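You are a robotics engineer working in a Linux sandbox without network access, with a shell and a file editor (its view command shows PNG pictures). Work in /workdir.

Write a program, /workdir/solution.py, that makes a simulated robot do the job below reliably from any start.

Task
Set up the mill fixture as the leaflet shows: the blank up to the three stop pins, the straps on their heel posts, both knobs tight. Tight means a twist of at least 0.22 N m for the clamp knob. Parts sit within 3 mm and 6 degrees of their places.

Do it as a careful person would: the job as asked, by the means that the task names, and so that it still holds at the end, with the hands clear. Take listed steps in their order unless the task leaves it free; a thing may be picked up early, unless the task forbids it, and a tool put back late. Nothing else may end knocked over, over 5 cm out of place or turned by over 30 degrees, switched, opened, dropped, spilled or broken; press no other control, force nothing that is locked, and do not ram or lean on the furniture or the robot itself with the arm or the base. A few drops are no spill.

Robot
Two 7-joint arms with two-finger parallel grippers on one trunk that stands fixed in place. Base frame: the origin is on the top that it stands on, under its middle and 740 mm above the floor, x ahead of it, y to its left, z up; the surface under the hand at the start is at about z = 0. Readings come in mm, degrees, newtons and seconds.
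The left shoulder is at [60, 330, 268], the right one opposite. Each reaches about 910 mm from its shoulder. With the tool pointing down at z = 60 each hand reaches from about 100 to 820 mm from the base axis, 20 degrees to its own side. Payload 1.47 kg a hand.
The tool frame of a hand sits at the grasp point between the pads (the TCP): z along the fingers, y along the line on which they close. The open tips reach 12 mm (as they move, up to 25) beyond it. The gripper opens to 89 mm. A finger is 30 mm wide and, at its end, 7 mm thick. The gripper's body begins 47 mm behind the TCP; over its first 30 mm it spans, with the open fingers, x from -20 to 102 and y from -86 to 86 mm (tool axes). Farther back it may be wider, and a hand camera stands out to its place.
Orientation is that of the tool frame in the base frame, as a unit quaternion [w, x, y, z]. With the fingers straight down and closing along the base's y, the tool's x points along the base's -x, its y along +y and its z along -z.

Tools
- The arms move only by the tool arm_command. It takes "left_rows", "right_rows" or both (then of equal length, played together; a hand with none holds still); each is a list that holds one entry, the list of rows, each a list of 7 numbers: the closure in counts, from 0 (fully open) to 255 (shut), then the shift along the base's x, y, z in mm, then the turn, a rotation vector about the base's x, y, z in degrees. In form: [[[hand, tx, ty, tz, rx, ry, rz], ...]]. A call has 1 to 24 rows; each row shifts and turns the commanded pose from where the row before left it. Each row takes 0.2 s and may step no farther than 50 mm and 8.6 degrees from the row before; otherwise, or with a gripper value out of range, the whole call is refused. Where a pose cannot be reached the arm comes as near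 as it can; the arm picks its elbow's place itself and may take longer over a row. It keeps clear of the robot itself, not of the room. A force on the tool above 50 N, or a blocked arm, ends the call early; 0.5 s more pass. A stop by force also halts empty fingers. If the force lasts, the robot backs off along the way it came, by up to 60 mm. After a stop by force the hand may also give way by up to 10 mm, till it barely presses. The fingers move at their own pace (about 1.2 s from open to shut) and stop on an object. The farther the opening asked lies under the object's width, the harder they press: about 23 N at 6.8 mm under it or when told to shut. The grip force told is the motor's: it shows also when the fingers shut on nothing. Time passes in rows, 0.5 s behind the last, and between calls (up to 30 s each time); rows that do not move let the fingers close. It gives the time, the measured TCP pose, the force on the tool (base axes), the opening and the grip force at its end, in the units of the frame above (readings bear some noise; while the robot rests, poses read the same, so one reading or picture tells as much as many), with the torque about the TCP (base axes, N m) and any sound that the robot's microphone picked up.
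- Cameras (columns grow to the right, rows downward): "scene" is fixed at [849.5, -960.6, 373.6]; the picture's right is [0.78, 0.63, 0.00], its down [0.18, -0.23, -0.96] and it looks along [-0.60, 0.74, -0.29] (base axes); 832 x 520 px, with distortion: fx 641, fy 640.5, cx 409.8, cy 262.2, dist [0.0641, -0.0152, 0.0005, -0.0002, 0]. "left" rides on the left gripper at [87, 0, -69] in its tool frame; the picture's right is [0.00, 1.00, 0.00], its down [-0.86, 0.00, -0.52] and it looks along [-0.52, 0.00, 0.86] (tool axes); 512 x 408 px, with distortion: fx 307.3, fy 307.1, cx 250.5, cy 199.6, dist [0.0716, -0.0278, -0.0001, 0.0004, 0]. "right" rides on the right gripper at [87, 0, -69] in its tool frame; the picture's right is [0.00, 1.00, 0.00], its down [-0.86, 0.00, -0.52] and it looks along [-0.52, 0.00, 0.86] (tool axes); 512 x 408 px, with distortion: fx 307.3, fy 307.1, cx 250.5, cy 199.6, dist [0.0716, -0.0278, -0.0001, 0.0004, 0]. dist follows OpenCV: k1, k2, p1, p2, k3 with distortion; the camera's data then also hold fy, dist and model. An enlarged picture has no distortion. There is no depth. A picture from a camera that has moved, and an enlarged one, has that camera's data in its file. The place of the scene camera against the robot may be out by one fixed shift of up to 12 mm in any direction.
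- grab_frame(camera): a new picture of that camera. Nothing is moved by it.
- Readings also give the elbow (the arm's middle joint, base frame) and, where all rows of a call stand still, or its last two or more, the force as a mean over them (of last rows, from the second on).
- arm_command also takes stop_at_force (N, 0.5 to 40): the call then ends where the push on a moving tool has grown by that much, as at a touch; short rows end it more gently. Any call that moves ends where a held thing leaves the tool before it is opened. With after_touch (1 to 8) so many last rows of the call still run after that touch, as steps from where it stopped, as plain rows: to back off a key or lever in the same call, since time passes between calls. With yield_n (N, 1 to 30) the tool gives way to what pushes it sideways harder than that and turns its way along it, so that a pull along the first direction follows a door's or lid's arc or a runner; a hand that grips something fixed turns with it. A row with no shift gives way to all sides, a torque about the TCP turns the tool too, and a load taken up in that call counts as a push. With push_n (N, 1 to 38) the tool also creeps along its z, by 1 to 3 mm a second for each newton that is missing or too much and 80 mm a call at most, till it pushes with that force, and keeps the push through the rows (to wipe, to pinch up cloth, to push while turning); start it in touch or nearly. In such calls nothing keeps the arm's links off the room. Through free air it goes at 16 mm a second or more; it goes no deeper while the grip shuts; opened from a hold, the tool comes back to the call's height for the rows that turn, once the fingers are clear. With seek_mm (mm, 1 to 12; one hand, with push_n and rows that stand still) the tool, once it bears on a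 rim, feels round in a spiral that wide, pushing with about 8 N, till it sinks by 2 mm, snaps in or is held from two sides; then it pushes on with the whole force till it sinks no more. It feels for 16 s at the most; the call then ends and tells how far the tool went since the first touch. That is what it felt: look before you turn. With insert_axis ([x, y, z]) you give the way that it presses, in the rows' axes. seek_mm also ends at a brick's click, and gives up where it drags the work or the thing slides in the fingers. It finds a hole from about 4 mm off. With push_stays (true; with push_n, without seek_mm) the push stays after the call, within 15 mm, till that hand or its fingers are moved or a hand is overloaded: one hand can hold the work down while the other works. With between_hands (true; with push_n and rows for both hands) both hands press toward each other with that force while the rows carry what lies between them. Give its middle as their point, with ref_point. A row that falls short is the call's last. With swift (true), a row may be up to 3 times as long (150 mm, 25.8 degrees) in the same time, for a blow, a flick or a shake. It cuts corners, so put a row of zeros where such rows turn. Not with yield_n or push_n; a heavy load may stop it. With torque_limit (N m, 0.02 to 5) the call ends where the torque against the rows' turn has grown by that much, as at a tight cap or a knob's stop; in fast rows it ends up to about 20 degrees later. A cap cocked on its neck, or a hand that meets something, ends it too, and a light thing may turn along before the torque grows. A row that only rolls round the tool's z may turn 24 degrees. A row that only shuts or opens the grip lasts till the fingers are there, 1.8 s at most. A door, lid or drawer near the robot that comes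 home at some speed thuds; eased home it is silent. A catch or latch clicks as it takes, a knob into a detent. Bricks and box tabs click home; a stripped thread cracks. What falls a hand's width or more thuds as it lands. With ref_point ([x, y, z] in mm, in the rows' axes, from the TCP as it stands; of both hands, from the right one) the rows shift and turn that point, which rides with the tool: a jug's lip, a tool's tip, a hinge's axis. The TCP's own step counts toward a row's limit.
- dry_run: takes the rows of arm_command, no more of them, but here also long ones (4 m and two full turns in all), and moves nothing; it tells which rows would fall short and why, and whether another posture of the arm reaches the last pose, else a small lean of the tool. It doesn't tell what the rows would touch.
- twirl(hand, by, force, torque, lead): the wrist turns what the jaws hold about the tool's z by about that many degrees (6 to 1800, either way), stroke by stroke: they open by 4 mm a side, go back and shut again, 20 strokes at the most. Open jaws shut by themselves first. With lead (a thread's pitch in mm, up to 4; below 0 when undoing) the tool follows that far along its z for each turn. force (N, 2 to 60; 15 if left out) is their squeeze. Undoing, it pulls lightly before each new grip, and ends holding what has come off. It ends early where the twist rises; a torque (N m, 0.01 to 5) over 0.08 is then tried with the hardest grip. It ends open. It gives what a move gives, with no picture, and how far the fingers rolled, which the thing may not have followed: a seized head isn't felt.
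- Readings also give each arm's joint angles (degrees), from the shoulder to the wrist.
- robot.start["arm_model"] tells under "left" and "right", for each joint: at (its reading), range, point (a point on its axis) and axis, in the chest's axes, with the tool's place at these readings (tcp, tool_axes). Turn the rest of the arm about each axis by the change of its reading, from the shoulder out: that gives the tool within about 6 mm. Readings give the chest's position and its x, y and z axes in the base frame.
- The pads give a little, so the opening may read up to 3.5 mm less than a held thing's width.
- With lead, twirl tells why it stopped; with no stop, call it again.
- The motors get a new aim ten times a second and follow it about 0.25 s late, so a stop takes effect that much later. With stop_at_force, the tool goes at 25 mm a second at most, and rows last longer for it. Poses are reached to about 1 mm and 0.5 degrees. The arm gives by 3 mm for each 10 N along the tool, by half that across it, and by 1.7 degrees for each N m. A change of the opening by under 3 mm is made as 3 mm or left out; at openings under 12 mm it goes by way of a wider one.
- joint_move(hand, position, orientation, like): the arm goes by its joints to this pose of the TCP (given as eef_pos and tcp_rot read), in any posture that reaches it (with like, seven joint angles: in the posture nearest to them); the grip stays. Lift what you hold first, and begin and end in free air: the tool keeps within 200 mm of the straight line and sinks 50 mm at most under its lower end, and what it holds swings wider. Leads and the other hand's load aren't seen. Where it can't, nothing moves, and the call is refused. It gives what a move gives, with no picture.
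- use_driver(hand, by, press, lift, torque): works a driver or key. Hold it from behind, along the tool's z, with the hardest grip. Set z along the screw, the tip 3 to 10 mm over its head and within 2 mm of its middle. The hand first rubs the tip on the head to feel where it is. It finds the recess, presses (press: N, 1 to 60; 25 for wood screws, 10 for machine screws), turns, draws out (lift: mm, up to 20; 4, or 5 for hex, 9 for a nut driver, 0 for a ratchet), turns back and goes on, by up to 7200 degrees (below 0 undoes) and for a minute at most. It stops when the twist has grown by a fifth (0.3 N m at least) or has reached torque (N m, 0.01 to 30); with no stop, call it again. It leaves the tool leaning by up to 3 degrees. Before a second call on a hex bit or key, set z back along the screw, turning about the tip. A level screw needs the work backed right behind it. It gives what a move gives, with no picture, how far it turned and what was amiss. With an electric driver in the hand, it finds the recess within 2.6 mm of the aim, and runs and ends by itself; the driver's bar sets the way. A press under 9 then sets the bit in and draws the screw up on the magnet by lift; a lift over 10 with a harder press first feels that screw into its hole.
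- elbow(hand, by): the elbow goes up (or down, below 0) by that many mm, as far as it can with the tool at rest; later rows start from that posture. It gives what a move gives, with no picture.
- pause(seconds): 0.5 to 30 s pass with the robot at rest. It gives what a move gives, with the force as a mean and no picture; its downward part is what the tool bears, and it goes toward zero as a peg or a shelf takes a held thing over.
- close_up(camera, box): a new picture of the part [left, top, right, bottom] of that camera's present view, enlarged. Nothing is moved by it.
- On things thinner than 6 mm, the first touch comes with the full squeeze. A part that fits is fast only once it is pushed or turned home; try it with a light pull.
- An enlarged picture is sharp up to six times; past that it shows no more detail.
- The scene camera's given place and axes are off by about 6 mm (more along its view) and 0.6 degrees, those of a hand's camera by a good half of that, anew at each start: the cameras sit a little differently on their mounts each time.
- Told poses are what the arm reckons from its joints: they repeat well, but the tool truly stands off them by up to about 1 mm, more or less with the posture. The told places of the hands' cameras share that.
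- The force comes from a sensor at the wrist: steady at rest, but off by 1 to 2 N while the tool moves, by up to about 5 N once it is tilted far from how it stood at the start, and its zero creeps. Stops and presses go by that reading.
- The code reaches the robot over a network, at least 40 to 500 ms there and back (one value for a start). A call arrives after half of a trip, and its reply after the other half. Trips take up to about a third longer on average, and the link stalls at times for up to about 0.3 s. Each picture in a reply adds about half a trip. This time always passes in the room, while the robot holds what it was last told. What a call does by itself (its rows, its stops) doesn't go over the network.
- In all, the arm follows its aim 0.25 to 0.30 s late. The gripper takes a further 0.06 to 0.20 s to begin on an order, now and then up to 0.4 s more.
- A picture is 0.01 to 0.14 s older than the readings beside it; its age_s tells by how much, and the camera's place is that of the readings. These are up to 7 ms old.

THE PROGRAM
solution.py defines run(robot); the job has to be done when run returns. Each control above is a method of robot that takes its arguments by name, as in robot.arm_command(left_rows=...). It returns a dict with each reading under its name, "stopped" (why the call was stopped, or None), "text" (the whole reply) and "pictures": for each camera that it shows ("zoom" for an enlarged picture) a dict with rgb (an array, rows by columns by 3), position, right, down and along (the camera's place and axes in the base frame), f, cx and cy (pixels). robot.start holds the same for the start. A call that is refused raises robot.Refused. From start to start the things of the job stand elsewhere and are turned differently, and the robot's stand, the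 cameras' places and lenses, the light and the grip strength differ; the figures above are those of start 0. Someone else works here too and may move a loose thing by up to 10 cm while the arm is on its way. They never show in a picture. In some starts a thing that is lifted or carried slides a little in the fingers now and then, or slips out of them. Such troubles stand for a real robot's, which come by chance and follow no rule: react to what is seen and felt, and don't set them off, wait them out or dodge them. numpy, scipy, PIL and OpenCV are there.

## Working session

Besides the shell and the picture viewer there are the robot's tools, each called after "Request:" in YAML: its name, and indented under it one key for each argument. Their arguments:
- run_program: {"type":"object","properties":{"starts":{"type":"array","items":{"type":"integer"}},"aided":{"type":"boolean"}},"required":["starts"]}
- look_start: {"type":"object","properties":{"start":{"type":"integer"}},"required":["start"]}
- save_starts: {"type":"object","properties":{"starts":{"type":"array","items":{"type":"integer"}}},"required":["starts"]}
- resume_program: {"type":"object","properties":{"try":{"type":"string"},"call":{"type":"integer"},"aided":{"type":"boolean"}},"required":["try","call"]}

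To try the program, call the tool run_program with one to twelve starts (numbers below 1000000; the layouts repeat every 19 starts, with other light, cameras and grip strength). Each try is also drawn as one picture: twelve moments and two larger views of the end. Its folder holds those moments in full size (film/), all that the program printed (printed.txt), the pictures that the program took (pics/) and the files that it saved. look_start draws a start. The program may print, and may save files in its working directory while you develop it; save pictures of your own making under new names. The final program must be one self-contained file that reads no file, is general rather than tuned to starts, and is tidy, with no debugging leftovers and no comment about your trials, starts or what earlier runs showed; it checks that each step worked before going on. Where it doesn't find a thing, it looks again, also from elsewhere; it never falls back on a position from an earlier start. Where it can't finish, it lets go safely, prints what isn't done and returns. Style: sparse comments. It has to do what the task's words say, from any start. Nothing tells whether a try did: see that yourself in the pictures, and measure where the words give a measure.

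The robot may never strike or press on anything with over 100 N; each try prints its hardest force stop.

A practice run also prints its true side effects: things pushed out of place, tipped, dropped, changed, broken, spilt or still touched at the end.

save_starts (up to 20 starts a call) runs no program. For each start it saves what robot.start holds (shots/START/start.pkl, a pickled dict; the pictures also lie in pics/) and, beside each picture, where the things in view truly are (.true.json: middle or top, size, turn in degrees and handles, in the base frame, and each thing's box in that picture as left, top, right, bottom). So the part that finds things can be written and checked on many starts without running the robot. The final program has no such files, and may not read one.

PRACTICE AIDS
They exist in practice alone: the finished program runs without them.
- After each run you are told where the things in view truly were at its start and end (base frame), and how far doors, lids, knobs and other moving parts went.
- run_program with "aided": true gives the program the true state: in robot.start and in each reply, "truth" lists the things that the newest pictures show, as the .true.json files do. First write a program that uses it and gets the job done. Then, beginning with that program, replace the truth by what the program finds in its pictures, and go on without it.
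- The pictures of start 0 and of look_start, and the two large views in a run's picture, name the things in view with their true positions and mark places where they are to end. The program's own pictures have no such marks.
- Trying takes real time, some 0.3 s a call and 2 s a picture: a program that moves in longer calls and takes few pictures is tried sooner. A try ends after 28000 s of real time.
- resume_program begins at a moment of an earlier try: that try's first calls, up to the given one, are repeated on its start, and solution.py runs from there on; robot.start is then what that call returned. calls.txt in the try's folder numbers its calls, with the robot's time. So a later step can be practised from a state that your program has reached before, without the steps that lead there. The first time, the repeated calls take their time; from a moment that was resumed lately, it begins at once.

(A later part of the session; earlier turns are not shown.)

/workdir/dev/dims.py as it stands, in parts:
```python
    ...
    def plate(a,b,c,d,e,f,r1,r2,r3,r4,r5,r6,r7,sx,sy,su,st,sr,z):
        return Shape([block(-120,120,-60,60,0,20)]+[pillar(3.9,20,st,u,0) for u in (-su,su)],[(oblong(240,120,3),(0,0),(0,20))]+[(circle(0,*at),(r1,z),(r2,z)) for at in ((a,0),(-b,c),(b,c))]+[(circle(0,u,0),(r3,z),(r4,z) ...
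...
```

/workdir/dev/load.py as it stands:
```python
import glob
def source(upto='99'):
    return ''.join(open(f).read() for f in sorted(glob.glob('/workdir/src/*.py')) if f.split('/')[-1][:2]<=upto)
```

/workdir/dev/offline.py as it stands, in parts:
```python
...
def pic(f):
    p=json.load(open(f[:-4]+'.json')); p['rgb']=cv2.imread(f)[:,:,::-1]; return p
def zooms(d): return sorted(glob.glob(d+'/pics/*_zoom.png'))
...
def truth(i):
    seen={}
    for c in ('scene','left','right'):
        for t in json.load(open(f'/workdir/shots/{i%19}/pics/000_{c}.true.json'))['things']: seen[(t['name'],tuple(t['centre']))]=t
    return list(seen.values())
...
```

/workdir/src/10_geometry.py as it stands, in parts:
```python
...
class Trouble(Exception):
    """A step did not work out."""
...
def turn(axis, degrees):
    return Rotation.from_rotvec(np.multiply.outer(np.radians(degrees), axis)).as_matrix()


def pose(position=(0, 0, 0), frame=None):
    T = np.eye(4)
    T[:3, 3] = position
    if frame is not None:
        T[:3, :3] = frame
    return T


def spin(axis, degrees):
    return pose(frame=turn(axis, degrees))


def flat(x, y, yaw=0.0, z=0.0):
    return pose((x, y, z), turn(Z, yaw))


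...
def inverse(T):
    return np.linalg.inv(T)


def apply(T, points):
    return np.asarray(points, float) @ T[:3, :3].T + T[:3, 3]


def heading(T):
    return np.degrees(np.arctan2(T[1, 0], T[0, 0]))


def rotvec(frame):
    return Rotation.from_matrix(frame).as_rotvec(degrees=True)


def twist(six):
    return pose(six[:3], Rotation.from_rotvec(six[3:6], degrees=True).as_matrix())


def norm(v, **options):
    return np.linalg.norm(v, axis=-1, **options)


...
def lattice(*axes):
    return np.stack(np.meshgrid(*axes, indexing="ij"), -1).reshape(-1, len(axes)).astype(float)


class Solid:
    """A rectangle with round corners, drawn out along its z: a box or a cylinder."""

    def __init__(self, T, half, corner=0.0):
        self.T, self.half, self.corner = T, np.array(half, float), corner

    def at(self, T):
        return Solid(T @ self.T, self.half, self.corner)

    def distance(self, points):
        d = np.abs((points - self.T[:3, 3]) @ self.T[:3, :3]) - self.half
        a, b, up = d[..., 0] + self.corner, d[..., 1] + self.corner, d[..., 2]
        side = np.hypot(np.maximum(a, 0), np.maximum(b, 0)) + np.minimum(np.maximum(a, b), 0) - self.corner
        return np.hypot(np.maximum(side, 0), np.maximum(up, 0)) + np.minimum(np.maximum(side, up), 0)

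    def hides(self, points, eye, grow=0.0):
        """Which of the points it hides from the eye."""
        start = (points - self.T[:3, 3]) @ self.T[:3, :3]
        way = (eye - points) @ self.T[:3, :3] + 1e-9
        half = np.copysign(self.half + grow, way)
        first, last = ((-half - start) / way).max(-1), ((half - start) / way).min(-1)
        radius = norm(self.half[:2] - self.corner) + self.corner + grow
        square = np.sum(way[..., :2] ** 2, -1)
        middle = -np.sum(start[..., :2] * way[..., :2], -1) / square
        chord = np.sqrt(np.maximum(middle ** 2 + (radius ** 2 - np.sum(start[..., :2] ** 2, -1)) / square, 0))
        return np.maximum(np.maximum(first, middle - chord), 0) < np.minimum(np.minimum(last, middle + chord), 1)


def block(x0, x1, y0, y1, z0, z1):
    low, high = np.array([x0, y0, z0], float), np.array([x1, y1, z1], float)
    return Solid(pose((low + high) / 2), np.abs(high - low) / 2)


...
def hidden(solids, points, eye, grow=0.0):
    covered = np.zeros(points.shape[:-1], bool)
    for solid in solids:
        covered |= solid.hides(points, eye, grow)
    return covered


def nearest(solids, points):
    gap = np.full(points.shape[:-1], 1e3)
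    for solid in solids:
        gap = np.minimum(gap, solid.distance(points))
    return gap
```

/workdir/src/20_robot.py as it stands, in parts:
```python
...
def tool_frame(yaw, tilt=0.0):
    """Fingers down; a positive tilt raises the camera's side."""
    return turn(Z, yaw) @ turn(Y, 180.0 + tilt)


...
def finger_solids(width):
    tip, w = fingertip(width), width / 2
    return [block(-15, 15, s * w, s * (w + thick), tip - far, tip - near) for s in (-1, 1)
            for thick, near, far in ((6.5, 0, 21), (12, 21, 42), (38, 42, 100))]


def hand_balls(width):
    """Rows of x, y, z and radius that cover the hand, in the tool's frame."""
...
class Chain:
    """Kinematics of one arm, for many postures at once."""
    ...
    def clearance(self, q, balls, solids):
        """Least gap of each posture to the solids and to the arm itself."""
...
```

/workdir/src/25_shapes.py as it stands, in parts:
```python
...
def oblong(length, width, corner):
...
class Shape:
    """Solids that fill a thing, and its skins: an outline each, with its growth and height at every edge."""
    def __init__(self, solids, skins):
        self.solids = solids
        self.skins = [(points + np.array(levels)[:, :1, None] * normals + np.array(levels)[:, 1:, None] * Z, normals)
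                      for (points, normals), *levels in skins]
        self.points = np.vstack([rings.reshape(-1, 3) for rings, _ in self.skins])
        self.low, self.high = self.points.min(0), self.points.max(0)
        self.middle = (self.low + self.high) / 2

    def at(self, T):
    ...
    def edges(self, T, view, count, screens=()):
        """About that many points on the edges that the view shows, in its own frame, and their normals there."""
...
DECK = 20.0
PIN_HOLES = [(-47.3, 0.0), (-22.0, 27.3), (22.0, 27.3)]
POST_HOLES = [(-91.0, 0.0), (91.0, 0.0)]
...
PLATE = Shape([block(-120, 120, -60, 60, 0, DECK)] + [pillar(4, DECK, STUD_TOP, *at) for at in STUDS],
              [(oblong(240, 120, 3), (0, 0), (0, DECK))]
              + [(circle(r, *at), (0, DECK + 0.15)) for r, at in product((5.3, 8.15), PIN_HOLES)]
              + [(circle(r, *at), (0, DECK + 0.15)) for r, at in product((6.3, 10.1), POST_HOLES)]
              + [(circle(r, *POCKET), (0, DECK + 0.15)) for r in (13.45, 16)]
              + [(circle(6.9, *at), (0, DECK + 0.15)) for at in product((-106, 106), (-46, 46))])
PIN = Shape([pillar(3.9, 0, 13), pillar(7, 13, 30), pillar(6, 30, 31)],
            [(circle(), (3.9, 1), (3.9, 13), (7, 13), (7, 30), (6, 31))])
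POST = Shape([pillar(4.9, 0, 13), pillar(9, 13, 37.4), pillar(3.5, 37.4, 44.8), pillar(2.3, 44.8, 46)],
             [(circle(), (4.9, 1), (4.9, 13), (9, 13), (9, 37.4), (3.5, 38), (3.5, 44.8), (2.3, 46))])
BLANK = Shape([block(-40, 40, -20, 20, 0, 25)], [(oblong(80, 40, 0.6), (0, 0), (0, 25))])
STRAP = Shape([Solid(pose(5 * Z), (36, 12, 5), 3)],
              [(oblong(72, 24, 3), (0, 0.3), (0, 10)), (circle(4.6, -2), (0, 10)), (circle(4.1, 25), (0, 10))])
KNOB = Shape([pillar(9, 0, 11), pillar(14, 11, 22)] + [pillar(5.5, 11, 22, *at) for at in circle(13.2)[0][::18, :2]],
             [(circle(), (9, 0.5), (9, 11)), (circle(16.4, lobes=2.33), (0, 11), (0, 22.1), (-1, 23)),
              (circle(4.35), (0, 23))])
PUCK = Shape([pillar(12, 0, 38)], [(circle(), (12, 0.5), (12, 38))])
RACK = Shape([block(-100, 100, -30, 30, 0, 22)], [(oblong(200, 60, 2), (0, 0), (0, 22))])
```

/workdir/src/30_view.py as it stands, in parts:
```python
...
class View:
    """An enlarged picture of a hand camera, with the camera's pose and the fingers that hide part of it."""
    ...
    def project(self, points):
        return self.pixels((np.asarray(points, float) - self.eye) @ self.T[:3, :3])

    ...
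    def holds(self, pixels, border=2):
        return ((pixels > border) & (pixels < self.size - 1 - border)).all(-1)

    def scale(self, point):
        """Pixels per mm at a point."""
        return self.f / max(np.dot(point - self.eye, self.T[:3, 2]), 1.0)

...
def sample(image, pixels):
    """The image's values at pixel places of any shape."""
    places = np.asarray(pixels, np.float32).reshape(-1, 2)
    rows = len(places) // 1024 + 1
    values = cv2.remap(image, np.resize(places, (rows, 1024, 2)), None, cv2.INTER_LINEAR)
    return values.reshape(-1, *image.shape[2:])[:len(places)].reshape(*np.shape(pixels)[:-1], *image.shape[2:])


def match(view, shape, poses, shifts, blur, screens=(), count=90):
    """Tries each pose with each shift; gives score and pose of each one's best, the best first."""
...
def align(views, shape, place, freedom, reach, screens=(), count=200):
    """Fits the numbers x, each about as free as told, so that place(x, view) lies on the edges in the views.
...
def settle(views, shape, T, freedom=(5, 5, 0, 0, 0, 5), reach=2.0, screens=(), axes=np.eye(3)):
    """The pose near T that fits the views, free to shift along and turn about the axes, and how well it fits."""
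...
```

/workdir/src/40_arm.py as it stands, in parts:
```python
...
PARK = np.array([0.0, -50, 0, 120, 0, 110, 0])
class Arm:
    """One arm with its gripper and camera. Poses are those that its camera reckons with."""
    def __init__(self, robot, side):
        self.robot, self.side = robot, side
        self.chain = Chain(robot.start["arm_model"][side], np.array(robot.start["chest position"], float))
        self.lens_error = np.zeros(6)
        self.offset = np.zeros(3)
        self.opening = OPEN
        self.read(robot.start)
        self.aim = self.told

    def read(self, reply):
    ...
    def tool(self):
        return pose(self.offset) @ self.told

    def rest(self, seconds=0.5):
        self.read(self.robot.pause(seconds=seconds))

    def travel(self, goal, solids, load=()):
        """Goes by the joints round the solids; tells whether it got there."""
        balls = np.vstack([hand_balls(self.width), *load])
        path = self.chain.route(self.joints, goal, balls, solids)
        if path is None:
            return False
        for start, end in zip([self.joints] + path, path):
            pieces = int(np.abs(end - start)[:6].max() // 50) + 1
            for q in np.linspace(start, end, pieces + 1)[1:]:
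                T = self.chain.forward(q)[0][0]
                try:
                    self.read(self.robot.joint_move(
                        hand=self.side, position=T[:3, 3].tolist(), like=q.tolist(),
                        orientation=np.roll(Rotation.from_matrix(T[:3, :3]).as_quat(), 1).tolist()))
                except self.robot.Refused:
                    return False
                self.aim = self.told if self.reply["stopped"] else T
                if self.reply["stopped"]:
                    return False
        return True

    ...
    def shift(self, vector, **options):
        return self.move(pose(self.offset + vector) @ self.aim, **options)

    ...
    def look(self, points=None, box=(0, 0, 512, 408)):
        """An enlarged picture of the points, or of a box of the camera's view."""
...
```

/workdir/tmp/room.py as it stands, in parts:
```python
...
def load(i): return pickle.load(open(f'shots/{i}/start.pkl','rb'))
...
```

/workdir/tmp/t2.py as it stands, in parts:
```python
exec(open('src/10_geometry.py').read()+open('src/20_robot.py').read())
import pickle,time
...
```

View /workdir/tmp/m.png

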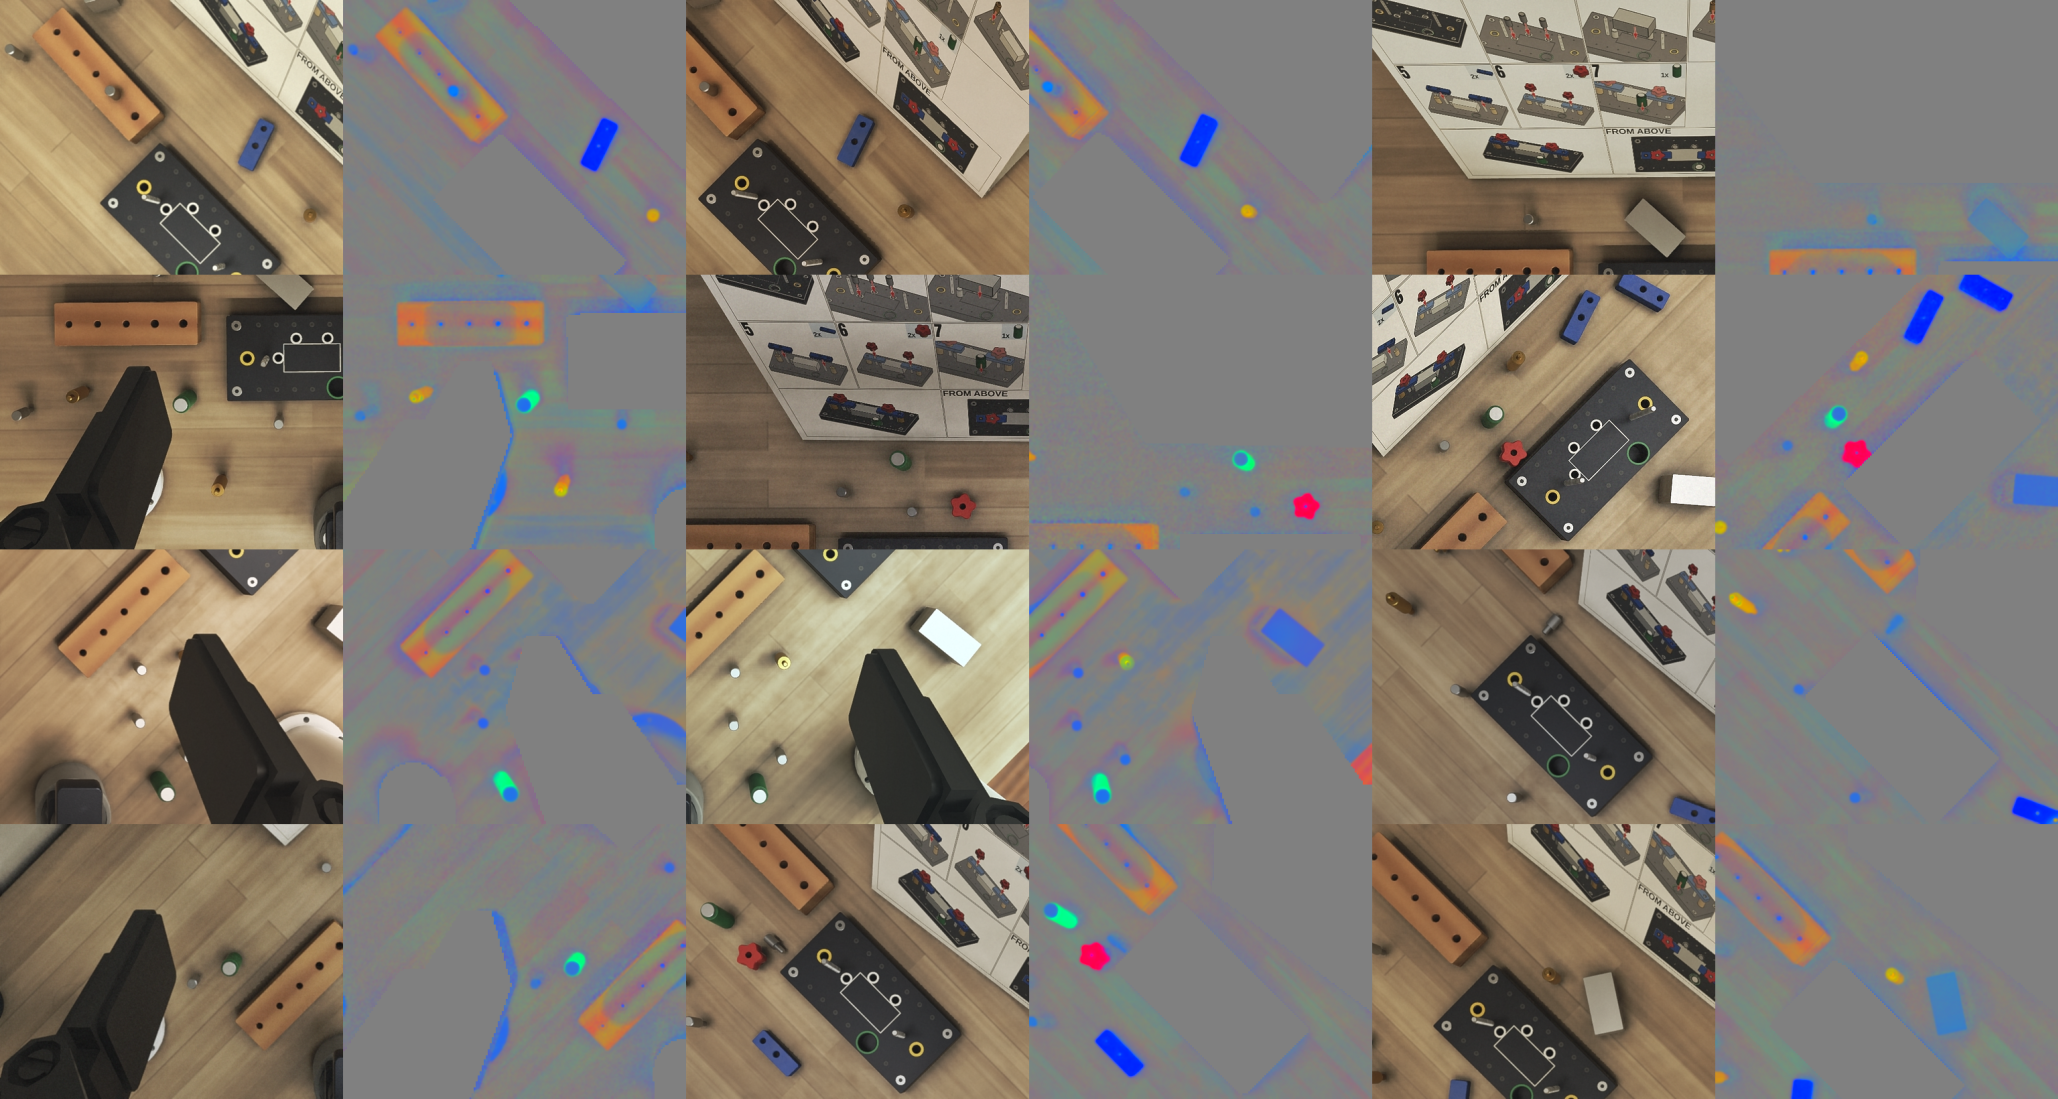

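```bash
cd /workdir && python3 - <<'E'
p='src/25_shapes.py'; s=open(p).read()
s=s.rstrip('\n')+'''
RACK_HOLES = [(x, 0.0) for x in range(-80, 81, 40)]
SHEET = Shape([block(-210, 210, -151, 151, -8, 0)], [(oblong(420, 302, 0.1), (0, 0))])
LEAN = pose(1.5 * Z) @ spin(X, 60) @ pose(151 * Y)
EASEL = block(-210, 210, 110, 195, 0, 170)


def rests(shape, *ways):
    """The poses that a shape lies in on a level top: each way is a frame and the step of its yaws."""
    poses = []
    for frame, yaws in ways:
        middle, lowest = frame @ shape.middle, (shape.points @ frame[2]).min()
        lowest = round(lowest) - 1.0 if frame is UP and lowest > 0.9 else 0.0 if frame is UP else lowest
        poses += [spin(Z, yaw) @ pose((-middle[0], -middle[1], -lowest), frame) for yaw in yaws]
    return poses


UP, OVER, LYING, ON_EDGE = np.eye(3), turn(X, 180), turn(Y, 90), turn(X, 90)
ROUND = range(0, 360, 10)

# tint: its colour against the wood's; spot: the size of that patch; shank: how deep it stands in a hole
Kind = namedtuple("Kind", "name count shape tint spot shank rests")
KINDS = [
    Kind("rack", 1, RACK, (-0.35, -0.3), 22, 0, rests(RACK, (UP, range(0, 180, 3)))),
    Kind("knob", 2, KNOB, (-0.67, -0.95), 10, 0,
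         rests(KNOB, (UP, range(0, 72, 8)), (OVER, range(0, 72, 8)), (turn(Y, -90), ROUND))),
    Kind("strap", 2, STRAP, (1.0, -0.36), 12, 0, rests(STRAP, (UP, range(0, 360, 5)), (ON_EDGE, range(0, 360, 5)))),
    Kind("puck", 1, PUCK, (0.33, 0.5), 8, 0, rests(PUCK, (UP, [0]), (LYING, ROUND))),
    Kind("blank", 1, BLANK, (0.3, -0.04), 15, 0, rests(BLANK, (UP, range(0, 180, 4)), (ON_EDGE, range(0, 180, 4)))),
    Kind("post", 2, POST, (-0.43, 0.19), 6, 13, rests(POST, (UP, [0]), (LYING, ROUND))),
    Kind("pin", 3, PIN, (0.33, -0.05), 4.5, 13, rests(PIN, (UP, [0]), (OVER, [0]), (LYING, ROUND)))]


class Part:
    def __init__(self, kind, T):
        self.kind, self.T, self.seat = kind, T, None

    @property
    def middle(self):
        return apply(self.T, self.kind.shape.middle)

    @property
    def solids(self):
        return self.kind.shape.at(self.T)


'''
s=s.replace('''        middle, lowest = frame @ shape.middle, (shape.points @ frame[2]).min()
        lowest = round(lowest) - 1.0 if frame is UP and lowest > 0.9 else 0.0 if frame is UP else lowest
''','''        middle, lowest = frame @ shape.middle, 0.0 if frame is UP else (shape.points @ frame[2]).min()
''')
s=s.replace('''        self.middle = (self.low + self.high) / 2
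''','''        self.middle = self.high[2] / 2 * Z
        self.radius = norm(self.points - self.middle).max()
''').replace("        self.low, self.high = self.points.min(0), self.points.max(0)\n        self.middle = self.high[2] / 2 * Z","        self.middle = self.points[:, 2].max() / 2 * Z")
open(p,'w').write(s)
p='src/10_geometry.py'; s=open(p).read()
s=s.replace('''class Solid:''','''def disc(reach, step):
    """Level shifts of up to that reach."""
    line = np.arange(-(reach // step), reach // step + 1) * step
    shifts = lattice(line, line, [0])
    return shifts[norm(shifts) <= reach + step / 2]


class Solid:''')
open(p,'w').write(s)
E
cat > src/35_finding.py <<'E'
def find_plate(view):
    """The plate's pose from a wide picture, or None."""
    cells = lattice(np.arange(-100, 900, 8), np.arange(-700, 700, 8), [DECK]).reshape(125, 175, 3)
    pixels = view.project(cells)
    seen = view.holds(pixels) & ~hidden(view.fingers, cells, view.eye, 4)
    light = sample(view.rgb.max(2), pixels)
    dark = ndimage.uniform_filter((seen & (light < 0.55 * np.median(light[seen]))).astype(float), 13)
    for _ in range(4):
        at = cells[np.unravel_index(dark.argmax(), dark.shape)]
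        dark[norm(cells - at) < 130] = 0
        found = match(view, PLATE, [flat(*at[:2], yaw) for yaw in range(0, 360, 4)], disc(80, 4), 2.5, count=120)
        if found and found[0][0] > 0.45:
            T, quality = settle([view], PLATE, found[0][1], (5, 5, 3, 0.3, 0.3, 5), 4)
            if quality > 0.7:
                return flat(*T[:2, 3], heading(T))
    return None


def find_leaflet(view, plate):
    """The pose of the leaflet's lower edge, behind the plate, or None."""
    poses = [plate @ flat(0, 180, yaw) @ LEAN for yaw in range(-24, 25, 2)]
    found = match(view, SHEET, poses, disc(230, 5), 4, count=120)
    if found and found[0][0] > 0.3:
        T, quality = settle([view], SHEET, found[0][1], (10, 10, 3, 0.3, 0.3, 2), 8)
        if quality > 0.8:
            T = T @ inverse(LEAN)
            return flat(*T[:2, 3], heading(T))
    return None


def chroma(rgb):
    red, green, blue = np.moveaxis(np.log(rgb + 4), -1, 0)
    return np.stack([blue - red, 2 * green - red - blue], -1)


def likeness(tints, tint):
    """About 1 where the colours stand off the wood's as that tint does, and 0 for wood and other colours."""
    along, aside = tints @ tint / np.dot(tint, tint), tints @ (tint[1], -tint[0]) / np.dot(tint, tint)
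    return np.clip(np.minimum(along, np.maximum(2.8 - along, 0)) - np.maximum(np.abs(aside) - 0.25, 0), 0, 1)


def spots(view, kind, known):
    """The pixels at which patches of a kind's colour and size lie, the plainest first."""
    ground = view.ground(lattice(*[np.arange(0, side, 2) for side in view.size[::-1]])[:, ::-1], 0)
    mask = hidden(known, ground, view.eye, 3) | hidden(view.fingers, ground, view.eye, 1.5)
    mask = mask.reshape(-(-view.size[::-1] // 2))
    if mask.all():
        return []
    tints = chroma(cv2.GaussianBlur(view.rgb, (0, 0), 1.2)[::2, ::2])
    alike = likeness(tints - np.median(tints[~mask], 0), kind.tint) * ~mask
    size = kind.spot * view.f / view.eye[2] / 2
    patch = ndimage.gaussian_filter(alike, size) - ndimage.gaussian_filter(alike, 3 * size)
    peaks = np.argwhere((patch == ndimage.maximum_filter(patch, int(4 * size) + 1)) & (patch > 0.12))
    return 2.0 * peaks[np.argsort(-patch[tuple(peaks.T)]), ::-1]


E
cat > /tmp/a.py <<'E'
exec(open('/workdir/dev/offline.py').read())
plates=pickle.load(open('/workdir/tmp/plates.pkl','rb'))
NAMES={'pin rack':'rack','clamp knob':'knob','strap clamp':'strap','height puck':'puck','aluminium blank':'blank','heel post':'post','stop pin':'pin'}
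cols=[Chain(pickle.load(open('/workdir/shots/0/start.pkl','rb'))['arm_model'][s],np.array([0,0,268.])).column for s in('left','right')]
for k in plates:
    z=zooms(f'/workdir/runs/006_start{k}')
    for f in (z[0],z[5]):
        v=View(pic(f),np.zeros(6),88.8)
        P=find_plate(v); Lf=find_leaflet(v,P)
        known=PLATE.at(P)+TRUNK+cols[0]+cols[1]+SHEET.at(Lf@LEAN)+[block(-2000,2000,440,2000,0,2000).at(P)]
        line=f'{k}:'
        for K in KINDS:
            S=spots(v,K,known)
            ranks=[]
            for t in truth(k):
                if NAMES.get(t['name'])==K.name:
                    c=np.array(t['centre']); p=v.project(c)
                    if v.holds(p,10) and not hidden(v.fingers+known,c[None]+Z*5,v.eye,1)[0]:
                        d=norm(S-p)/v.scale(c) if len(S) else np.array([99])
                        ranks.append(f'{d.argmin()}({d.min():.0f})' if d.min()<70 else 'MISS')
                    known=known+([] if t['tilt'] else K.shape.at(flat(*c[:2],t['yaw'],t['foot_top_z'][0])))
            line+=f' {K.name}[{len(S)}] '+','.join(ranks)
        print(line)
E
python3 /tmp/a.py
```

```text
0: rack[2] 0(65) knob[1] 0(9) strap[2]  puck[3] 0(9) blank[16]  post[1] 0(6) pin[40] 0(6),2(6)
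0: rack[4] MISS knob[3] 0(3) strap[4] 1(16),0(15) puck[2] 0(7) blank[17] 0(8) post[2] 0(3),1(8) pin[52] 1(8),0(8),2(7)
1: rack[4] 1(59) knob[2] 0(3),1(2) strap[3] 0(7),1(13) puck[1] 0(6) blank[6]  post[1] 0(1) pin[19] 
1: rack[3]  knob[2] 1(9),0(11) strap[3] 1(14),0(6) puck[4] 0(11) blank[3]  post[1] 0(6) pin[14] 
2: rack[3] 0(65) knob[2] 1(7) strap[2] 0(11),1(10) puck[0]  blank[5]  post[2] 0(6),1(3) pin[20] 0(10),MISS
2: rack[4] 0(24) knob[2] 1(5) strap[2] 0(6),1(12) puck[3]  blank[6]  post[2] 0(4) pin[32] MISS
3: rack[4]  knob[2] 0(6),1(6) strap[2] 1(8),0(9) puck[1] 0(5) blank[6]  post[5]  pin[22] 2(19),4(8)
3: rack[2]  knob[1] 0(7) strap[3] 1(4),0(19) puck[3]  blank[7]  post[3]  pin[26] 
4: rack[5] 3(43) knob[2] 0(2),1(4) strap[2] 1(13),0(9) puck[1] 0(8) blank[5]  post[2] 1(2),0(4) pin[18] 0(6),1(4)Traceback (most recent call last):
  File "/tmp/a.py", line 9, in <module>
    P=find_plate(v); Lf=find_leaflet(v,P)
                        ~~~~~~~~~~~~^^^^^
  File "<string>", line 565, in find_leaflet
ValueError: matmul: Input operand 0 does not have enough dimensions (has 0, gufunc core with signature (n?,k),(k,m?)->(n?,m?) requires 1)
```

```bash
cd /workdir && sed -i 's/RACK, (-0.35, -0.3), 22/RACK, (-0.25, -0.25), 22/' src/25_shapes.py && cat > src/50_bench.py <<'E'
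# ---------------------------------------------------------------- the bench

CLUTTER = 72.0


class Bench:
    """What is known of the bench, and the ways to learn more."""

    def __init__(self, robot):
        self.arms = [Arm(robot, side) for side in ("left", "right")]
        self.plate = self.leaflet = None
        self.parts = []

    def other(self, arm):
        return self.arms[arm is self.arms[0]]

    def furniture(self):
        if self.leaflet is None:
            return TRUNK + [block(250, 2000, -2000, 2000, 0, 290)]
        wall = max(440, apply(inverse(self.plate) @ self.leaflet, 195 * Y)[1])
        return (TRUNK + PLATE.at(self.plate) + SHEET.at(self.leaflet @ LEAN)
                + [EASEL.at(self.leaflet), block(-2000, 2000, wall, 2000, 0, 2000).at(self.plate)])

    def things(self, but=None):
        return [solid for part in self.parts if part is not but for solid in part.solids]

    def fixed(self, arm):
        return self.furniture() + self.other(arm).chain.column

    def postures(self, arm, goals, balls, solids, margin):
        """The goals that the arm reaches with room to spare: their indices, its postures and the room."""
        index, q = arm.chain.postures(np.asarray(goals))
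        room = arm.chain.clearance(q, balls, solids) if len(q) else np.zeros(0)
        return index[room > margin], q[room > margin], room[room > margin]

    def travel(self, arm, goal, load=()):
        """Takes the arm to a posture, over all that may lie on the bench and round the other arm."""
        other = self.other(arm)
        solids = self.furniture() + [TABLE.at(pose(CLUTTER * Z))]
        way = np.linspace(arm.joints, goal, 8)
        balls = hand_balls(OPEN)

        def room(q):
            return arm.chain.clearance(way[2:], balls, other.chain.solids(q)).min()

        if room(other.joints) < 110:
            parks = PARK + np.outer(np.arange(-30, 121, 30), np.eye(7)[0]) * other.outward
            parks = parks[other.chain.clearance(parks, balls, solids) > 15]
            for park in sorted(parks, key=room, reverse=True)[:3]:
                if room(park) < room(other.joints) + 15 or other.travel(park, solids + arm.chain.solids(arm.joints)):
                    break
        return arm.travel(goal, solids + other.chain.solids(other.joints), load)

    def watch_from(self, arm, goals):
        """Takes the camera to one of the tool poses."""
        _, q, _ = self.postures(arm, goals, hand_balls(OPEN), self.fixed(arm) + [TABLE], 25)
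        if any(self.travel(arm, goal) for goal in sorted(q, key=arm.effort)[:3]):
            arm.rest()
            return True
        return False

    def get_bearings(self):
        for arm in self.arms:
            arm.shift(max(420 - arm.tool[2, 3], 0) * Z)
        for arm in self.arms + self.arms[:1]:
            arm.travel(PARK, self.furniture() + [TABLE] + self.other(arm).chain.solids(self.other(arm).joints))
        views = []
        for x, y in ((290, 60), (290, -60), (340, 230), (340, -230), (440, 60), (150, 170), (150, -170)):
            arm = self.arms[y < 0]
            if self.watch_from(arm, [pose((x, y, 450), tool_frame(180, 31))]):
                views.append(arm.look())
                self.plate = find_plate(views[-1]) if self.plate is None else self.plate
            for view in views[::-1] if self.plate is not None else ():
                self.leaflet = find_leaflet(view, self.plate)
                if self.leaflet is not None:
                    return
        raise Trouble("the fixture plate and its leaflet were not found")

    def calibrate(self, arm):
        """Finds how the camera sits on the hand, from pictures of the plate from several sides."""
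        frames = [tool_frame(yaw, tilt) for tilt in (0, 22) for yaw in range(0, 360, 20)]
        aims = np.array([pose(self.plate[:3, 3] + 20 * Z - frame @ apply(LENS, 290 * Z), frame) for frame in frames])
        index, q, _ = self.postures(arm, aims, hand_balls(OPEN), self.fixed(arm) + [TABLE], 30)
        spread = 1e3 - np.array([arm.effort(goal) for goal in q])
        views = []
        while len(views) < 4 and spread.max(initial=0) > 0:
            k = spread.argmax()
            spread = np.minimum(spread, norm(rotvec(aims[index, :3, :3] @ aims[index[k], :3, :3].T)) - 15)
            if self.travel(arm, q[k]):
                arm.rest()
                views += [arm.look(apply(self.plate, lattice((0, u), (-62, 62), [DECK]))) for u in (-122, 122)]

        def place(x, view):
            return view.T @ inverse(view.told @ twist(x[:6])) @ self.plate @ twist(x[6:])

        x, quality = align(views, PLATE, place, (4, 4, 4, 0.5, 0.5, 0.5, 5, 5, 0.1, 0, 0, 1), 6, self.things())
        if len(views) < 6 or quality < 0.6:
            raise Trouble(f"the {arm.side} camera could not be set by the plate")
        arm.lens_error, self.plate = x[:6], self.plate @ twist(x[6:])

    def tops(self, kind):
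        """What a part may lie on: the solid, and the places of the holes that it may stand in."""
        tops = [(PLATE.solids[0].at(self.plate), apply(self.plate, np.insert(PIN_HOLES + POST_HOLES, 2, DECK, 1)))]
        tops += [(part.solids[0], apply(part.T, np.insert(RACK_HOLES, 2, 22, 1)))
                 for part in self.parts if part.kind.shape is RACK]
        return [] if kind.shape is RACK else tops

    def identify(self, view, kind, point, reach, but=None):
        """The pose of a part of that kind that the view shows within reach of the point, and how well it fits."""
        pixel, shape = view.project(point), kind.shape
        screens = self.things(but) + self.furniture()[:-1]
        tops = self.tops(kind)
        levels = [(0.0, kind.rests)]
        for top, holes in tops:
            level = holes[0, 2]
            if top.distance(view.ground(pixel, level + 10)[0] - 10 * Z) < reach:
                levels += [(level, kind.rests)] + [(level - kind.shank, kind.rests[:1])] * bool(kind.shank)
        poses = [pose((*view.ground(pixel, level + apply(rest, shape.middle)[2])[0, :2], level)) @ rest
                 for level, ways in levels for rest in ways]
        step = max(reach / 12, 1.0)
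        best = None, 0.0
        for score, T in match(view, shape, poses, disc(reach, step), 0.6 * step, screens)[:5]:
            T, quality = settle([view], shape, T, (3, 3, 0.5, 0, 0, 4), 1.5 * step, screens)
            middle, level = apply(T, shape.middle), apply(T, shape.points)[:, 2].min()
            under = max([holes[0, 2] for top, holes in tops if top.distance(middle * (1, 1, 0) + Z) < 0], default=0)
            sunk = any(norm(holes[:, :2] - middle[:2]).min() < 3 for _, holes in tops)
            shown = len(shape.edges(T, view, 100, screens)[0]) / 100 * view.holds(view.project(apply(T, shape.points))).mean()
            quality *= min(1, shown / 0.6) * (abs(level - under + kind.shank * sunk) < 4 or abs(level - under) < 4)
            if quality > best[1]:
                best = T, quality
        return best

    def missing(self, kind):
        return kind.count - sum(part.kind is kind for part in self.parts)

    def inspect(self, arm, kind, point, reach):
        """Looks closely at a place for a part of that kind, and notes it if it is there."""
        half = kind.shape.radius + reach
        view = arm.look(point + lattice((-half, half), (-half, half), [0]))
        T, quality = self.identify(view, kind, point, reach)
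        if quality > 0.55 and nearest(self.things(), apply(T, kind.shape.middle)) > 1:
            self.parts.append(Part(kind, T))

    def scan(self, arm, kinds):
        """Looks for the missing parts in all that the camera now sees."""
        view = arm.look()
        robot = [solid for each in self.arms for solid in each.chain.solids(each.joints)[:-1]]
        for kind in kinds:
            pixels = spots(view, kind, self.furniture() + self.things() + robot) if self.missing(kind) else []
            points = list(view.ground(pixels, kind.shape.middle[2])) if len(pixels) else []
            for top, holes in self.tops(kind)[1:] if kind.shank else ():
                light = sample(view.rgb.max(2), view.project(holes))
                points[1:1] = list(holes[light > 1.5 * light.min()] + 5 * Z)
            points = [point for point in points if norm(point - view.eye) < 1.45 * view.eye[2]
                      and view.holds(view.project(point), 8)]
            for point in points[:kind.count + 3]:
                if self.missing(kind) and nearest(self.things(), point) > 1:
                    self.inspect(arm, kind, point, 8 + 0.6 * kind.shape.radius)
        return view

    def survey(self, kinds, cells, height):
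        """Looks over the cells, from as many places as it takes to find the parts."""
        corners = cells[:, None] + np.array([(20, 20, 0), (-20, -20, 0), (20, -20, 30), (-20, 20, 30)])
        screens = self.furniture() + [solid for arm in self.arms for solid in arm.chain.column]
        eyes = np.unique((cells[:, :2] / 130).round(), axis=0) * 130
        frames = [tool_frame(yaw, 28) for yaw in range(0, 360, 90)]
        goals = np.array([pose(np.r_[eye, height] - frame @ LENS[:3, 3], frame) for eye in eyes for frame in frames])
        fingers = finger_solids(OPEN)
        lookouts = []
        for arm in self.arms:
            for k, q, _ in zip(*self.postures(arm, goals, hand_balls(OPEN), self.fixed(arm) + [TABLE], 35)):
                eye = apply(goals[k], LENS[:3, 3])
                local = apply(inverse(goals[k] @ LENS), corners)
                seen = (np.abs(local[..., :2]) < local[..., 2:] * (0.72, 0.57)).all((1, 2))
                seen &= norm(cells - eye) < 1.3 * height
                seen[seen] = ~(hidden(screens, corners[seen], eye).any(1) | hidden(
                    fingers, apply(inverse(goals[k]), corners[seen]), LENS[:3, 3], 2).any(1))
                lookouts.append((arm, q, seen))
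        worth = np.exp(-norm(cells - np.median(cells, 0)) / 300)
        while lookouts and any(self.missing(kind) for kind in kinds):
            gains = [worth[seen].sum() / (1 + arm.effort(q) / 400) for arm, q, seen in lookouts]
            arm, q, seen = lookouts.pop(np.argmax(gains))
            if max(gains) < 0.05:
                break
            if self.travel(arm, q):
                arm.rest()
                self.scan(arm, kinds)
                worth[seen] *= 0.002

    def search(self, kinds, near=None):
        """Finds the missing parts: first near a place, then all over the bench, at last from lower down."""
        cells = apply(self.plate, lattice(np.arange(-700, 701, 40), np.arange(-420, 301, 40), [0]))
        cells = cells[np.min([norm(cells - arm.chain.shoulder) for arm in self.arms], 0) < 900]
        rounds = [(cells, 430), (cells, 330)]
        if near is not None:
            rounds.insert(0, (cells[norm(cells[:, :2] - near[:2]) < 220], 330))
        for where, height in rounds:
            if any(self.missing(kind) for kind in kinds):
                self.survey(kinds, where, height)


E
python3 - <<'E'
p='/workdir/src/40_arm.py'; s=open(p).read()
s=s.replace('''        self.lens_error = np.zeros(6)
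''','''        self.outward = np.sign(self.chain.shoulder[1] * self.chain.axes[0, 2])
        self.lens_error = np.zeros(6)
''')
s=s.replace('''    def rest(self''','''    def effort(self, q):
        return np.abs(q - self.joints) @ (1, 1, 1, 1, 0.7, 0.7, 0.2)

    def rest(self''')
s=s.replace('''        balls = np.vstack([hand_balls(self.width), *load])
''','''        if np.abs(goal - self.joints).max() < 1:
            return True
        balls = np.vstack([hand_balls(self.width), *load])
''')
open(p,'w').write(s)
E
cat > dev/hooks.py <<'E'
import time as _t, pickle as _p, functools as _f, builtins as _b
np.set_printoptions(precision=1,suppress=True,linewidth=170)
_log=open('log.txt','w'); _t0=_t.time(); _c0=_t.process_time(); _state={'n':0,'z':0,'t':0}
def log(*a): _b.print('[%d z%d t%.0f r%.0f]'%(_state['n'],_state['z'],_state['t'],_t.time()-_t0),*a,file=_log,flush=True)
class Spy:
    def __init__(s,r): s._r=r; s.start=r.start; s.Refused=r.Refused
    def __getattr__(s,k):
        f=getattr(s._r,k)
        def g(**kw):
            try: r=f(**kw)
            except s._r.Refused as e:
                _state['n']+=1; log('REFUSED',k,str(e)[:300]); raise
            _state['n']+=1; _state['t']=r.get('time',_state['t'])
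            if k=='close_up': _state['z']+=1
            if r.get('stopped'): log('  stopped',k,str(r['stopped'])[:200])
            if k=='twirl' or 'seek_mm' in kw or 'sound' in r['text'] or 'out of reach' in r['text'] or 'fall short' in r['text']:
                log('  text',k,' | '.join(l for l in r['text'].split('\n') if not any(w in l for w in ('eef_pos','tcp_rot','joint angles','elbow:','chest','joints allow','moment:','wrist_force','time:','grasp_force')))[:600])
            return r
        return g
def fmt(v):
    if isinstance(v,np.ndarray) and v.shape==(4,4):
        return '<%.1f %.1f %.1f y%.1f z(%.2f %.2f %.2f)>'%(*v[:3,3],heading(v),*v[:3,2])
    if isinstance(v,np.ndarray): return np.array2string(v,precision=1) if v.size<13 else 'arr%s'%(v.shape,)
    if isinstance(v,Kind): return v.name
    if isinstance(v,Part): return v.kind.name+fmt(v.T)
    if isinstance(v,Arm): return v.side
    if isinstance(v,(float,np.floating)): return '%.2f'%v
    if isinstance(v,(tuple,list)): return '('+', '.join(fmt(x) for x in v)+')' if len(v)<8 else 'list%d'%len(v)
    if isinstance(v,(str,int,bool,np.bool_)) or v is None: return str(v)
    return type(v).__name__
def trace(owner,*names):
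    for name in names:
        def wrap(f,name=name):
            @_f.wraps(f)
            def g(*a,**k):
                try: r=f(*a,**k)
                except Trouble as e: log(name,*[fmt(x) for x in a[owner is not None:]],'TROUBLE',e); raise
                log(name,*[fmt(x) for x in a[owner is not None:]],'->',fmt(r)); return r
            return g
        if owner is None: globals()[name]=wrap(globals()[name])
        else: setattr(owner,name,wrap(getattr(owner,name)))
E
cat > solution.py <<'E'
import sys,pickle; sys.path.insert(0,'/workdir/dev')
import load; exec(load.source('50')); exec(open('/workdir/dev/hooks.py').read())
trace(Bench,'identify','calibrate','get_bearings','travel','survey','scan')
def run(robot):
    b=Bench(Spy(robot))
    b.get_bearings()
    for a in b.arms[::-1]:
        b.calibrate(a); log(a.side,np.round(a.lens_error,2).tolist(),fmt(b.plate))
    b.search(KINDS)
    for p in b.parts: log(fmt(p))
    pickle.dump((b.plate,b.leaflet,[a.lens_error for a in b.arms],[(p.kind.name,p.T) for p in b.parts]),open('bench.pkl','wb'))
    print('missing',[(k.name,b.missing(k)) for k in KINDS if b.missing(k)],_state)
E
python3 -c "
exec(open('solution.py').read())"; rm -f log.txt
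```

```text
(no output)
```

Request:
run_program:
  starts: [0,7]

```text
start 0: the program crashed; ended at 32 s after 18 calls; force stops 0; side effects: none; picture: runs/007_start0/film.png
truly, at the start (base frame, mm): stop pin middle [117.0, -92.0, 16.0], turned -146.0 degrees; stop pin middle [71.0, -158.0, 16.0], turned 76.0 degrees; stop pin middle [189.0, -94.0, 16.0], turned -154.0 degrees; heel post middle [400.0, -114.0, 23.0], turned -160.0 degrees; heel post middle [205.0, -159.0, 23.0], turned -27.0 degrees; aluminium blank middle [236.0, -390.0, 13.0], turned 51.0 degrees; strap clamp middle [381.0, -455.0, 5.0], turned 87.0 degrees; strap clamp middle [568.0, -464.0, 5.0], turned -36.0 degrees; height puck middle [25.0, -126.0, 19.0], turned -139.0 degrees; clamp knob middle [507.0, -516.0, 12.0], turned -124.0 degrees; clamp knob middle [638.0, -334.0, 12.0], turned 65.0 degrees; pin rack middle [267.0, -72.0, 11.0], turned -45.0 degrees; fixture leaflet middle [627.0, -99.0, 133.0], turned -43.0 degrees
truly, at the end (base frame, mm): stop pin middle [117.0, -92.0, 16.0], turned -146.0 degrees; stop pin middle [71.0, -158.0, 16.0], turned 76.0 degrees; stop pin middle [189.0, -94.0, 16.0], turned -154.0 degrees; heel post middle [400.0, -114.0, 23.0], turned -160.0 degrees; heel post middle [205.0, -159.0, 23.0], turned -27.0 degrees; aluminium blank middle [236.0, -390.0, 13.0], turned 51.0 degrees; strap clamp middle [381.0, -455.0, 5.0], turned 87.0 degrees; strap clamp middle [568.0, -464.0, 5.0], turned -36.0 degrees; height puck middle [25.0, -126.0, 19.0], turned -139.0 degrees; clamp knob middle [507.0, -516.0, 12.0], turned -124.0 degrees; clamp knob middle [638.0, -334.0, 12.0], turned 65.0 degrees; fixture leaflet middle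 [627.0, -99.0, 133.0], turned -43.0 degrees; pin rack middle [267.0, -72.0, 11.0], turned -45.0 degrees
Traceback (most recent call last):
  File "solution.py", line 8, in run
    b.calibrate(a); log(a.side,np.round(a.lens_error,2).tolist(),fmt(b.plate))
    ~~~~~~~~~~~^^^
  File "<string>", line 36, in g
  File "<string>", line 802, in calibrate
<run_path>.Trouble: the right camera could not be set by the plate

start 7: the program crashed; ended at 32 s after 21 calls; force stops 0; side effects: none; picture: runs/007_start7/film.png
truly, at the start (base frame, mm): stop pin middle [317.0, 285.0, 16.0], turned 93.0 degrees; stop pin middle [464.0, 362.0, 16.0], turned -142.0 degrees; stop pin middle [561.0, 239.0, 7.0], turned 49.0 degrees; heel post middle [583.0, 442.0, 23.0], turned 15.0 degrees; heel post middle [681.0, 386.0, 9.0], turned -135.0 degrees; aluminium blank middle [718.0, 577.0, 13.0], turned -37.0 degrees; strap clamp middle [294.0, 34.0, 5.0], turned -111.0 degrees; strap clamp middle [233.0, 275.0, 5.0], turned 83.0 degrees; height puck middle [711.0, 436.0, 19.0], turned 13.0 degrees; clamp knob middle [191.0, 42.0, 12.0], turned -103.0 degrees; clamp knob middle [163.0, -26.0, 12.0], turned -56.0 degrees; fixture leaflet middle [534.0, -23.0, 133.0], turned -129.0 degrees
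truly, at the end (base frame, mm): stop pin middle [317.0, 285.0, 16.0], turned 93.0 degrees; stop pin middle [464.0, 362.0, 16.0], turned -142.0 degrees; stop pin middle [561.0, 239.0, 7.0], turned 49.0 degrees; heel post middle [583.0, 442.0, 23.0], turned 15.0 degrees; heel post middle [681.0, 386.0, 9.0], turned -135.0 degrees; aluminium blank middle [718.0, 577.0, 13.0], turned -37.0 degrees; strap clamp middle [294.0, 34.0, 5.0], turned -111.0 degrees; strap clamp middle [233.0, 275.0, 5.0], turned 83.0 degrees; height puck middle [711.0, 436.0, 19.0], turned 13.0 degrees; clamp knob middle [191.0, 42.0, 12.0], turned -103.0 degrees; clamp knob middle [163.0, -26.0, 12.0], turned -56.0 degrees; fixture leaflet middle [534.0, -23.0, 133.0], turned -129.0 degrees; pin rack middle [699.0, 299.0, 11.0], turned -136.0 degrees
Traceback (most recent call last):
  File "solution.py", line 8, in run
    b.calibrate(a); log(a.side,np.round(a.lens_error,2).tolist(),fmt(b.plate))
    ~~~~~~~~~~~^^^
  File "<string>", line 36, in g
  File "<string>", line 802, in calibrate
<run_path>.Trouble: the right camera could not be set by the plate
```

```bash
cd /workdir && wc -l src/*; cat runs/007_start0/log.txt runs/007_start7/log.txt; tail -12 runs/007_start0/calls.txt | cut -c1-220
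```

```text
  139 src/10_geometry.py
  154 src/20_robot.py
  129 src/25_shapes.py
  122 src/30_view.py
   56 src/35_finding.py
  104 src/40_arm.py
  201 src/50_bench.py
  905 total
[7 z0 t14 r9] travel left [ 65.  -34.1   2.  119.2 -27.4  82.6  67.5] -> True
[9 z1 t15 r17] get_bearings -> None
[11 z1 t24 r23] travel right [  5.4  -6.7  -0.1 129.3  -0.   57.4   5.4] -> True
[15 z3 t30 r27] travel right [   0.1   -1.4    0.8  120.1    7.8   82.  -161.7] -> True
[18 z5 t32 r29] calibrate right TROUBLE the right camera could not be set by the plate
[8 z0 t14 r10] travel left [ 65.  -34.1   2.  119.2 -27.4  82.6  67.4] -> True
[10 z1 t15 r14] get_bearings -> None
[14 z1 t25 r20] travel right [ 56.2  20.6   0.2 101.    2.2  36.4  -5.1] -> True
[18 z3 t30 r25] travel right [  56.2   25.6    2.9   87.6   -1.4   66.8 -160.7] -> True
[21 z5 t31 r27] calibrate right TROUBLE the right camera could not be set by the plate
7 13.7 s joint_move
8 14.9 s pause
9 15.1 s close_up
10 22.9 s joint_move
11 24.4 s joint_move
12 25.5 s pause
13 25.7 s close_up
14 26.1 s close_up
15 30.4 s joint_move
16 31.6 s pause
17 31.8 s close_up
18 32.1 s close_up
```

```bash
cd /workdir && sed -i 's/while len(views) < 4 and/while len(views) < 8 and/' src/50_bench.py
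```

```text
(no output)
```

Request:
run_program:
  starts: [0,7]

```text
start 0: the program ran to its end; ended at 174 s after 111 calls; force stops 0; side effects: none; picture: runs/008_start0/film.png
truly, at the start (base frame, mm): stop pin middle [117.0, -92.0, 16.0], turned -146.0 degrees; stop pin middle [71.0, -158.0, 16.0], turned 76.0 degrees; stop pin middle [189.0, -94.0, 16.0], turned -154.0 degrees; heel post middle [400.0, -114.0, 23.0], turned -160.0 degrees; heel post middle [205.0, -159.0, 23.0], turned -27.0 degrees; aluminium blank middle [236.0, -390.0, 13.0], turned 51.0 degrees; strap clamp middle [381.0, -455.0, 5.0], turned 87.0 degrees; strap clamp middle [568.0, -464.0, 5.0], turned -36.0 degrees; height puck middle [25.0, -126.0, 19.0], turned -139.0 degrees; clamp knob middle [507.0, -516.0, 12.0], turned -124.0 degrees; clamp knob middle [638.0, -334.0, 12.0], turned 65.0 degrees; pin rack middle [267.0, -72.0, 11.0], turned -45.0 degrees; fixture leaflet middle [627.0, -99.0, 133.0], turned -43.0 degrees
truly, at the end (base frame, mm): stop pin middle [117.0, -92.0, 16.0], turned -146.0 degrees; stop pin middle [71.0, -158.0, 16.0], turned 76.0 degrees; stop pin middle [189.0, -94.0, 16.0], turned -154.0 degrees; heel post middle [400.0, -114.0, 23.0], turned -160.0 degrees; heel post middle [205.0, -159.0, 23.0], turned -27.0 degrees; aluminium blank middle [236.0, -390.0, 13.0], turned 51.0 degrees; strap clamp middle [381.0, -455.0, 5.0], turned 87.0 degrees; strap clamp middle [568.0, -464.0, 5.0], turned -36.0 degrees; height puck middle [25.0, -126.0, 19.0], turned -139.0 degrees; clamp knob middle [507.0, -516.0, 12.0], turned -124.0 degrees; clamp knob middle [638.0, -334.0, 12.0], turned 65.0 degrees; reel of wire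 middle [232.0, 402.0, 22.0], turned -35.0 degrees
missing [] {'n': 111, 'z': 54, 't': 172.5}

start 7: the program ran to its end; ended at 115 s after 81 calls; force stops 0; side effects: none; picture: runs/008_start7/film.png
truly, at the start (base frame, mm): stop pin middle [317.0, 285.0, 16.0], turned 93.0 degrees; stop pin middle [464.0, 362.0, 16.0], turned -142.0 degrees; stop pin middle [561.0, 239.0, 7.0], turned 49.0 degrees; heel post middle [583.0, 442.0, 23.0], turned 15.0 degrees; heel post middle [681.0, 386.0, 9.0], turned -135.0 degrees; aluminium blank middle [718.0, 577.0, 13.0], turned -37.0 degrees; strap clamp middle [294.0, 34.0, 5.0], turned -111.0 degrees; strap clamp middle [233.0, 275.0, 5.0], turned 83.0 degrees; height puck middle [711.0, 436.0, 19.0], turned 13.0 degrees; clamp knob middle [191.0, 42.0, 12.0], turned -103.0 degrees; clamp knob middle [163.0, -26.0, 12.0], turned -56.0 degrees; fixture leaflet middle [534.0, -23.0, 133.0], turned -129.0 degrees
truly, at the end (base frame, mm): stop pin middle [317.0, 285.0, 16.0], turned 93.0 degrees; stop pin middle [464.0, 362.0, 16.0], turned -142.0 degrees; stop pin middle [561.0, 239.0, 7.0], turned 49.0 degrees; heel post middle [583.0, 442.0, 23.0], turned 15.0 degrees; heel post middle [681.0, 386.0, 9.0], turned -135.0 degrees; aluminium blank middle [718.0, 577.0, 13.0], turned -37.0 degrees; strap clamp middle [294.0, 34.0, 5.0], turned -111.0 degrees; strap clamp middle [233.0, 275.0, 5.0], turned 83.0 degrees; height puck middle [711.0, 436.0, 19.0], turned 13.0 degrees; clamp knob middle [191.0, 42.0, 12.0], turned -103.0 degrees; clamp knob middle [163.0, -26.0, 12.0], turned -56.0 degrees; pin rack middle [699.0, 299.0, 11.0], turned -136.0 degrees
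missing [] {'n': 81, 'z': 43, 't': 108.4}
```

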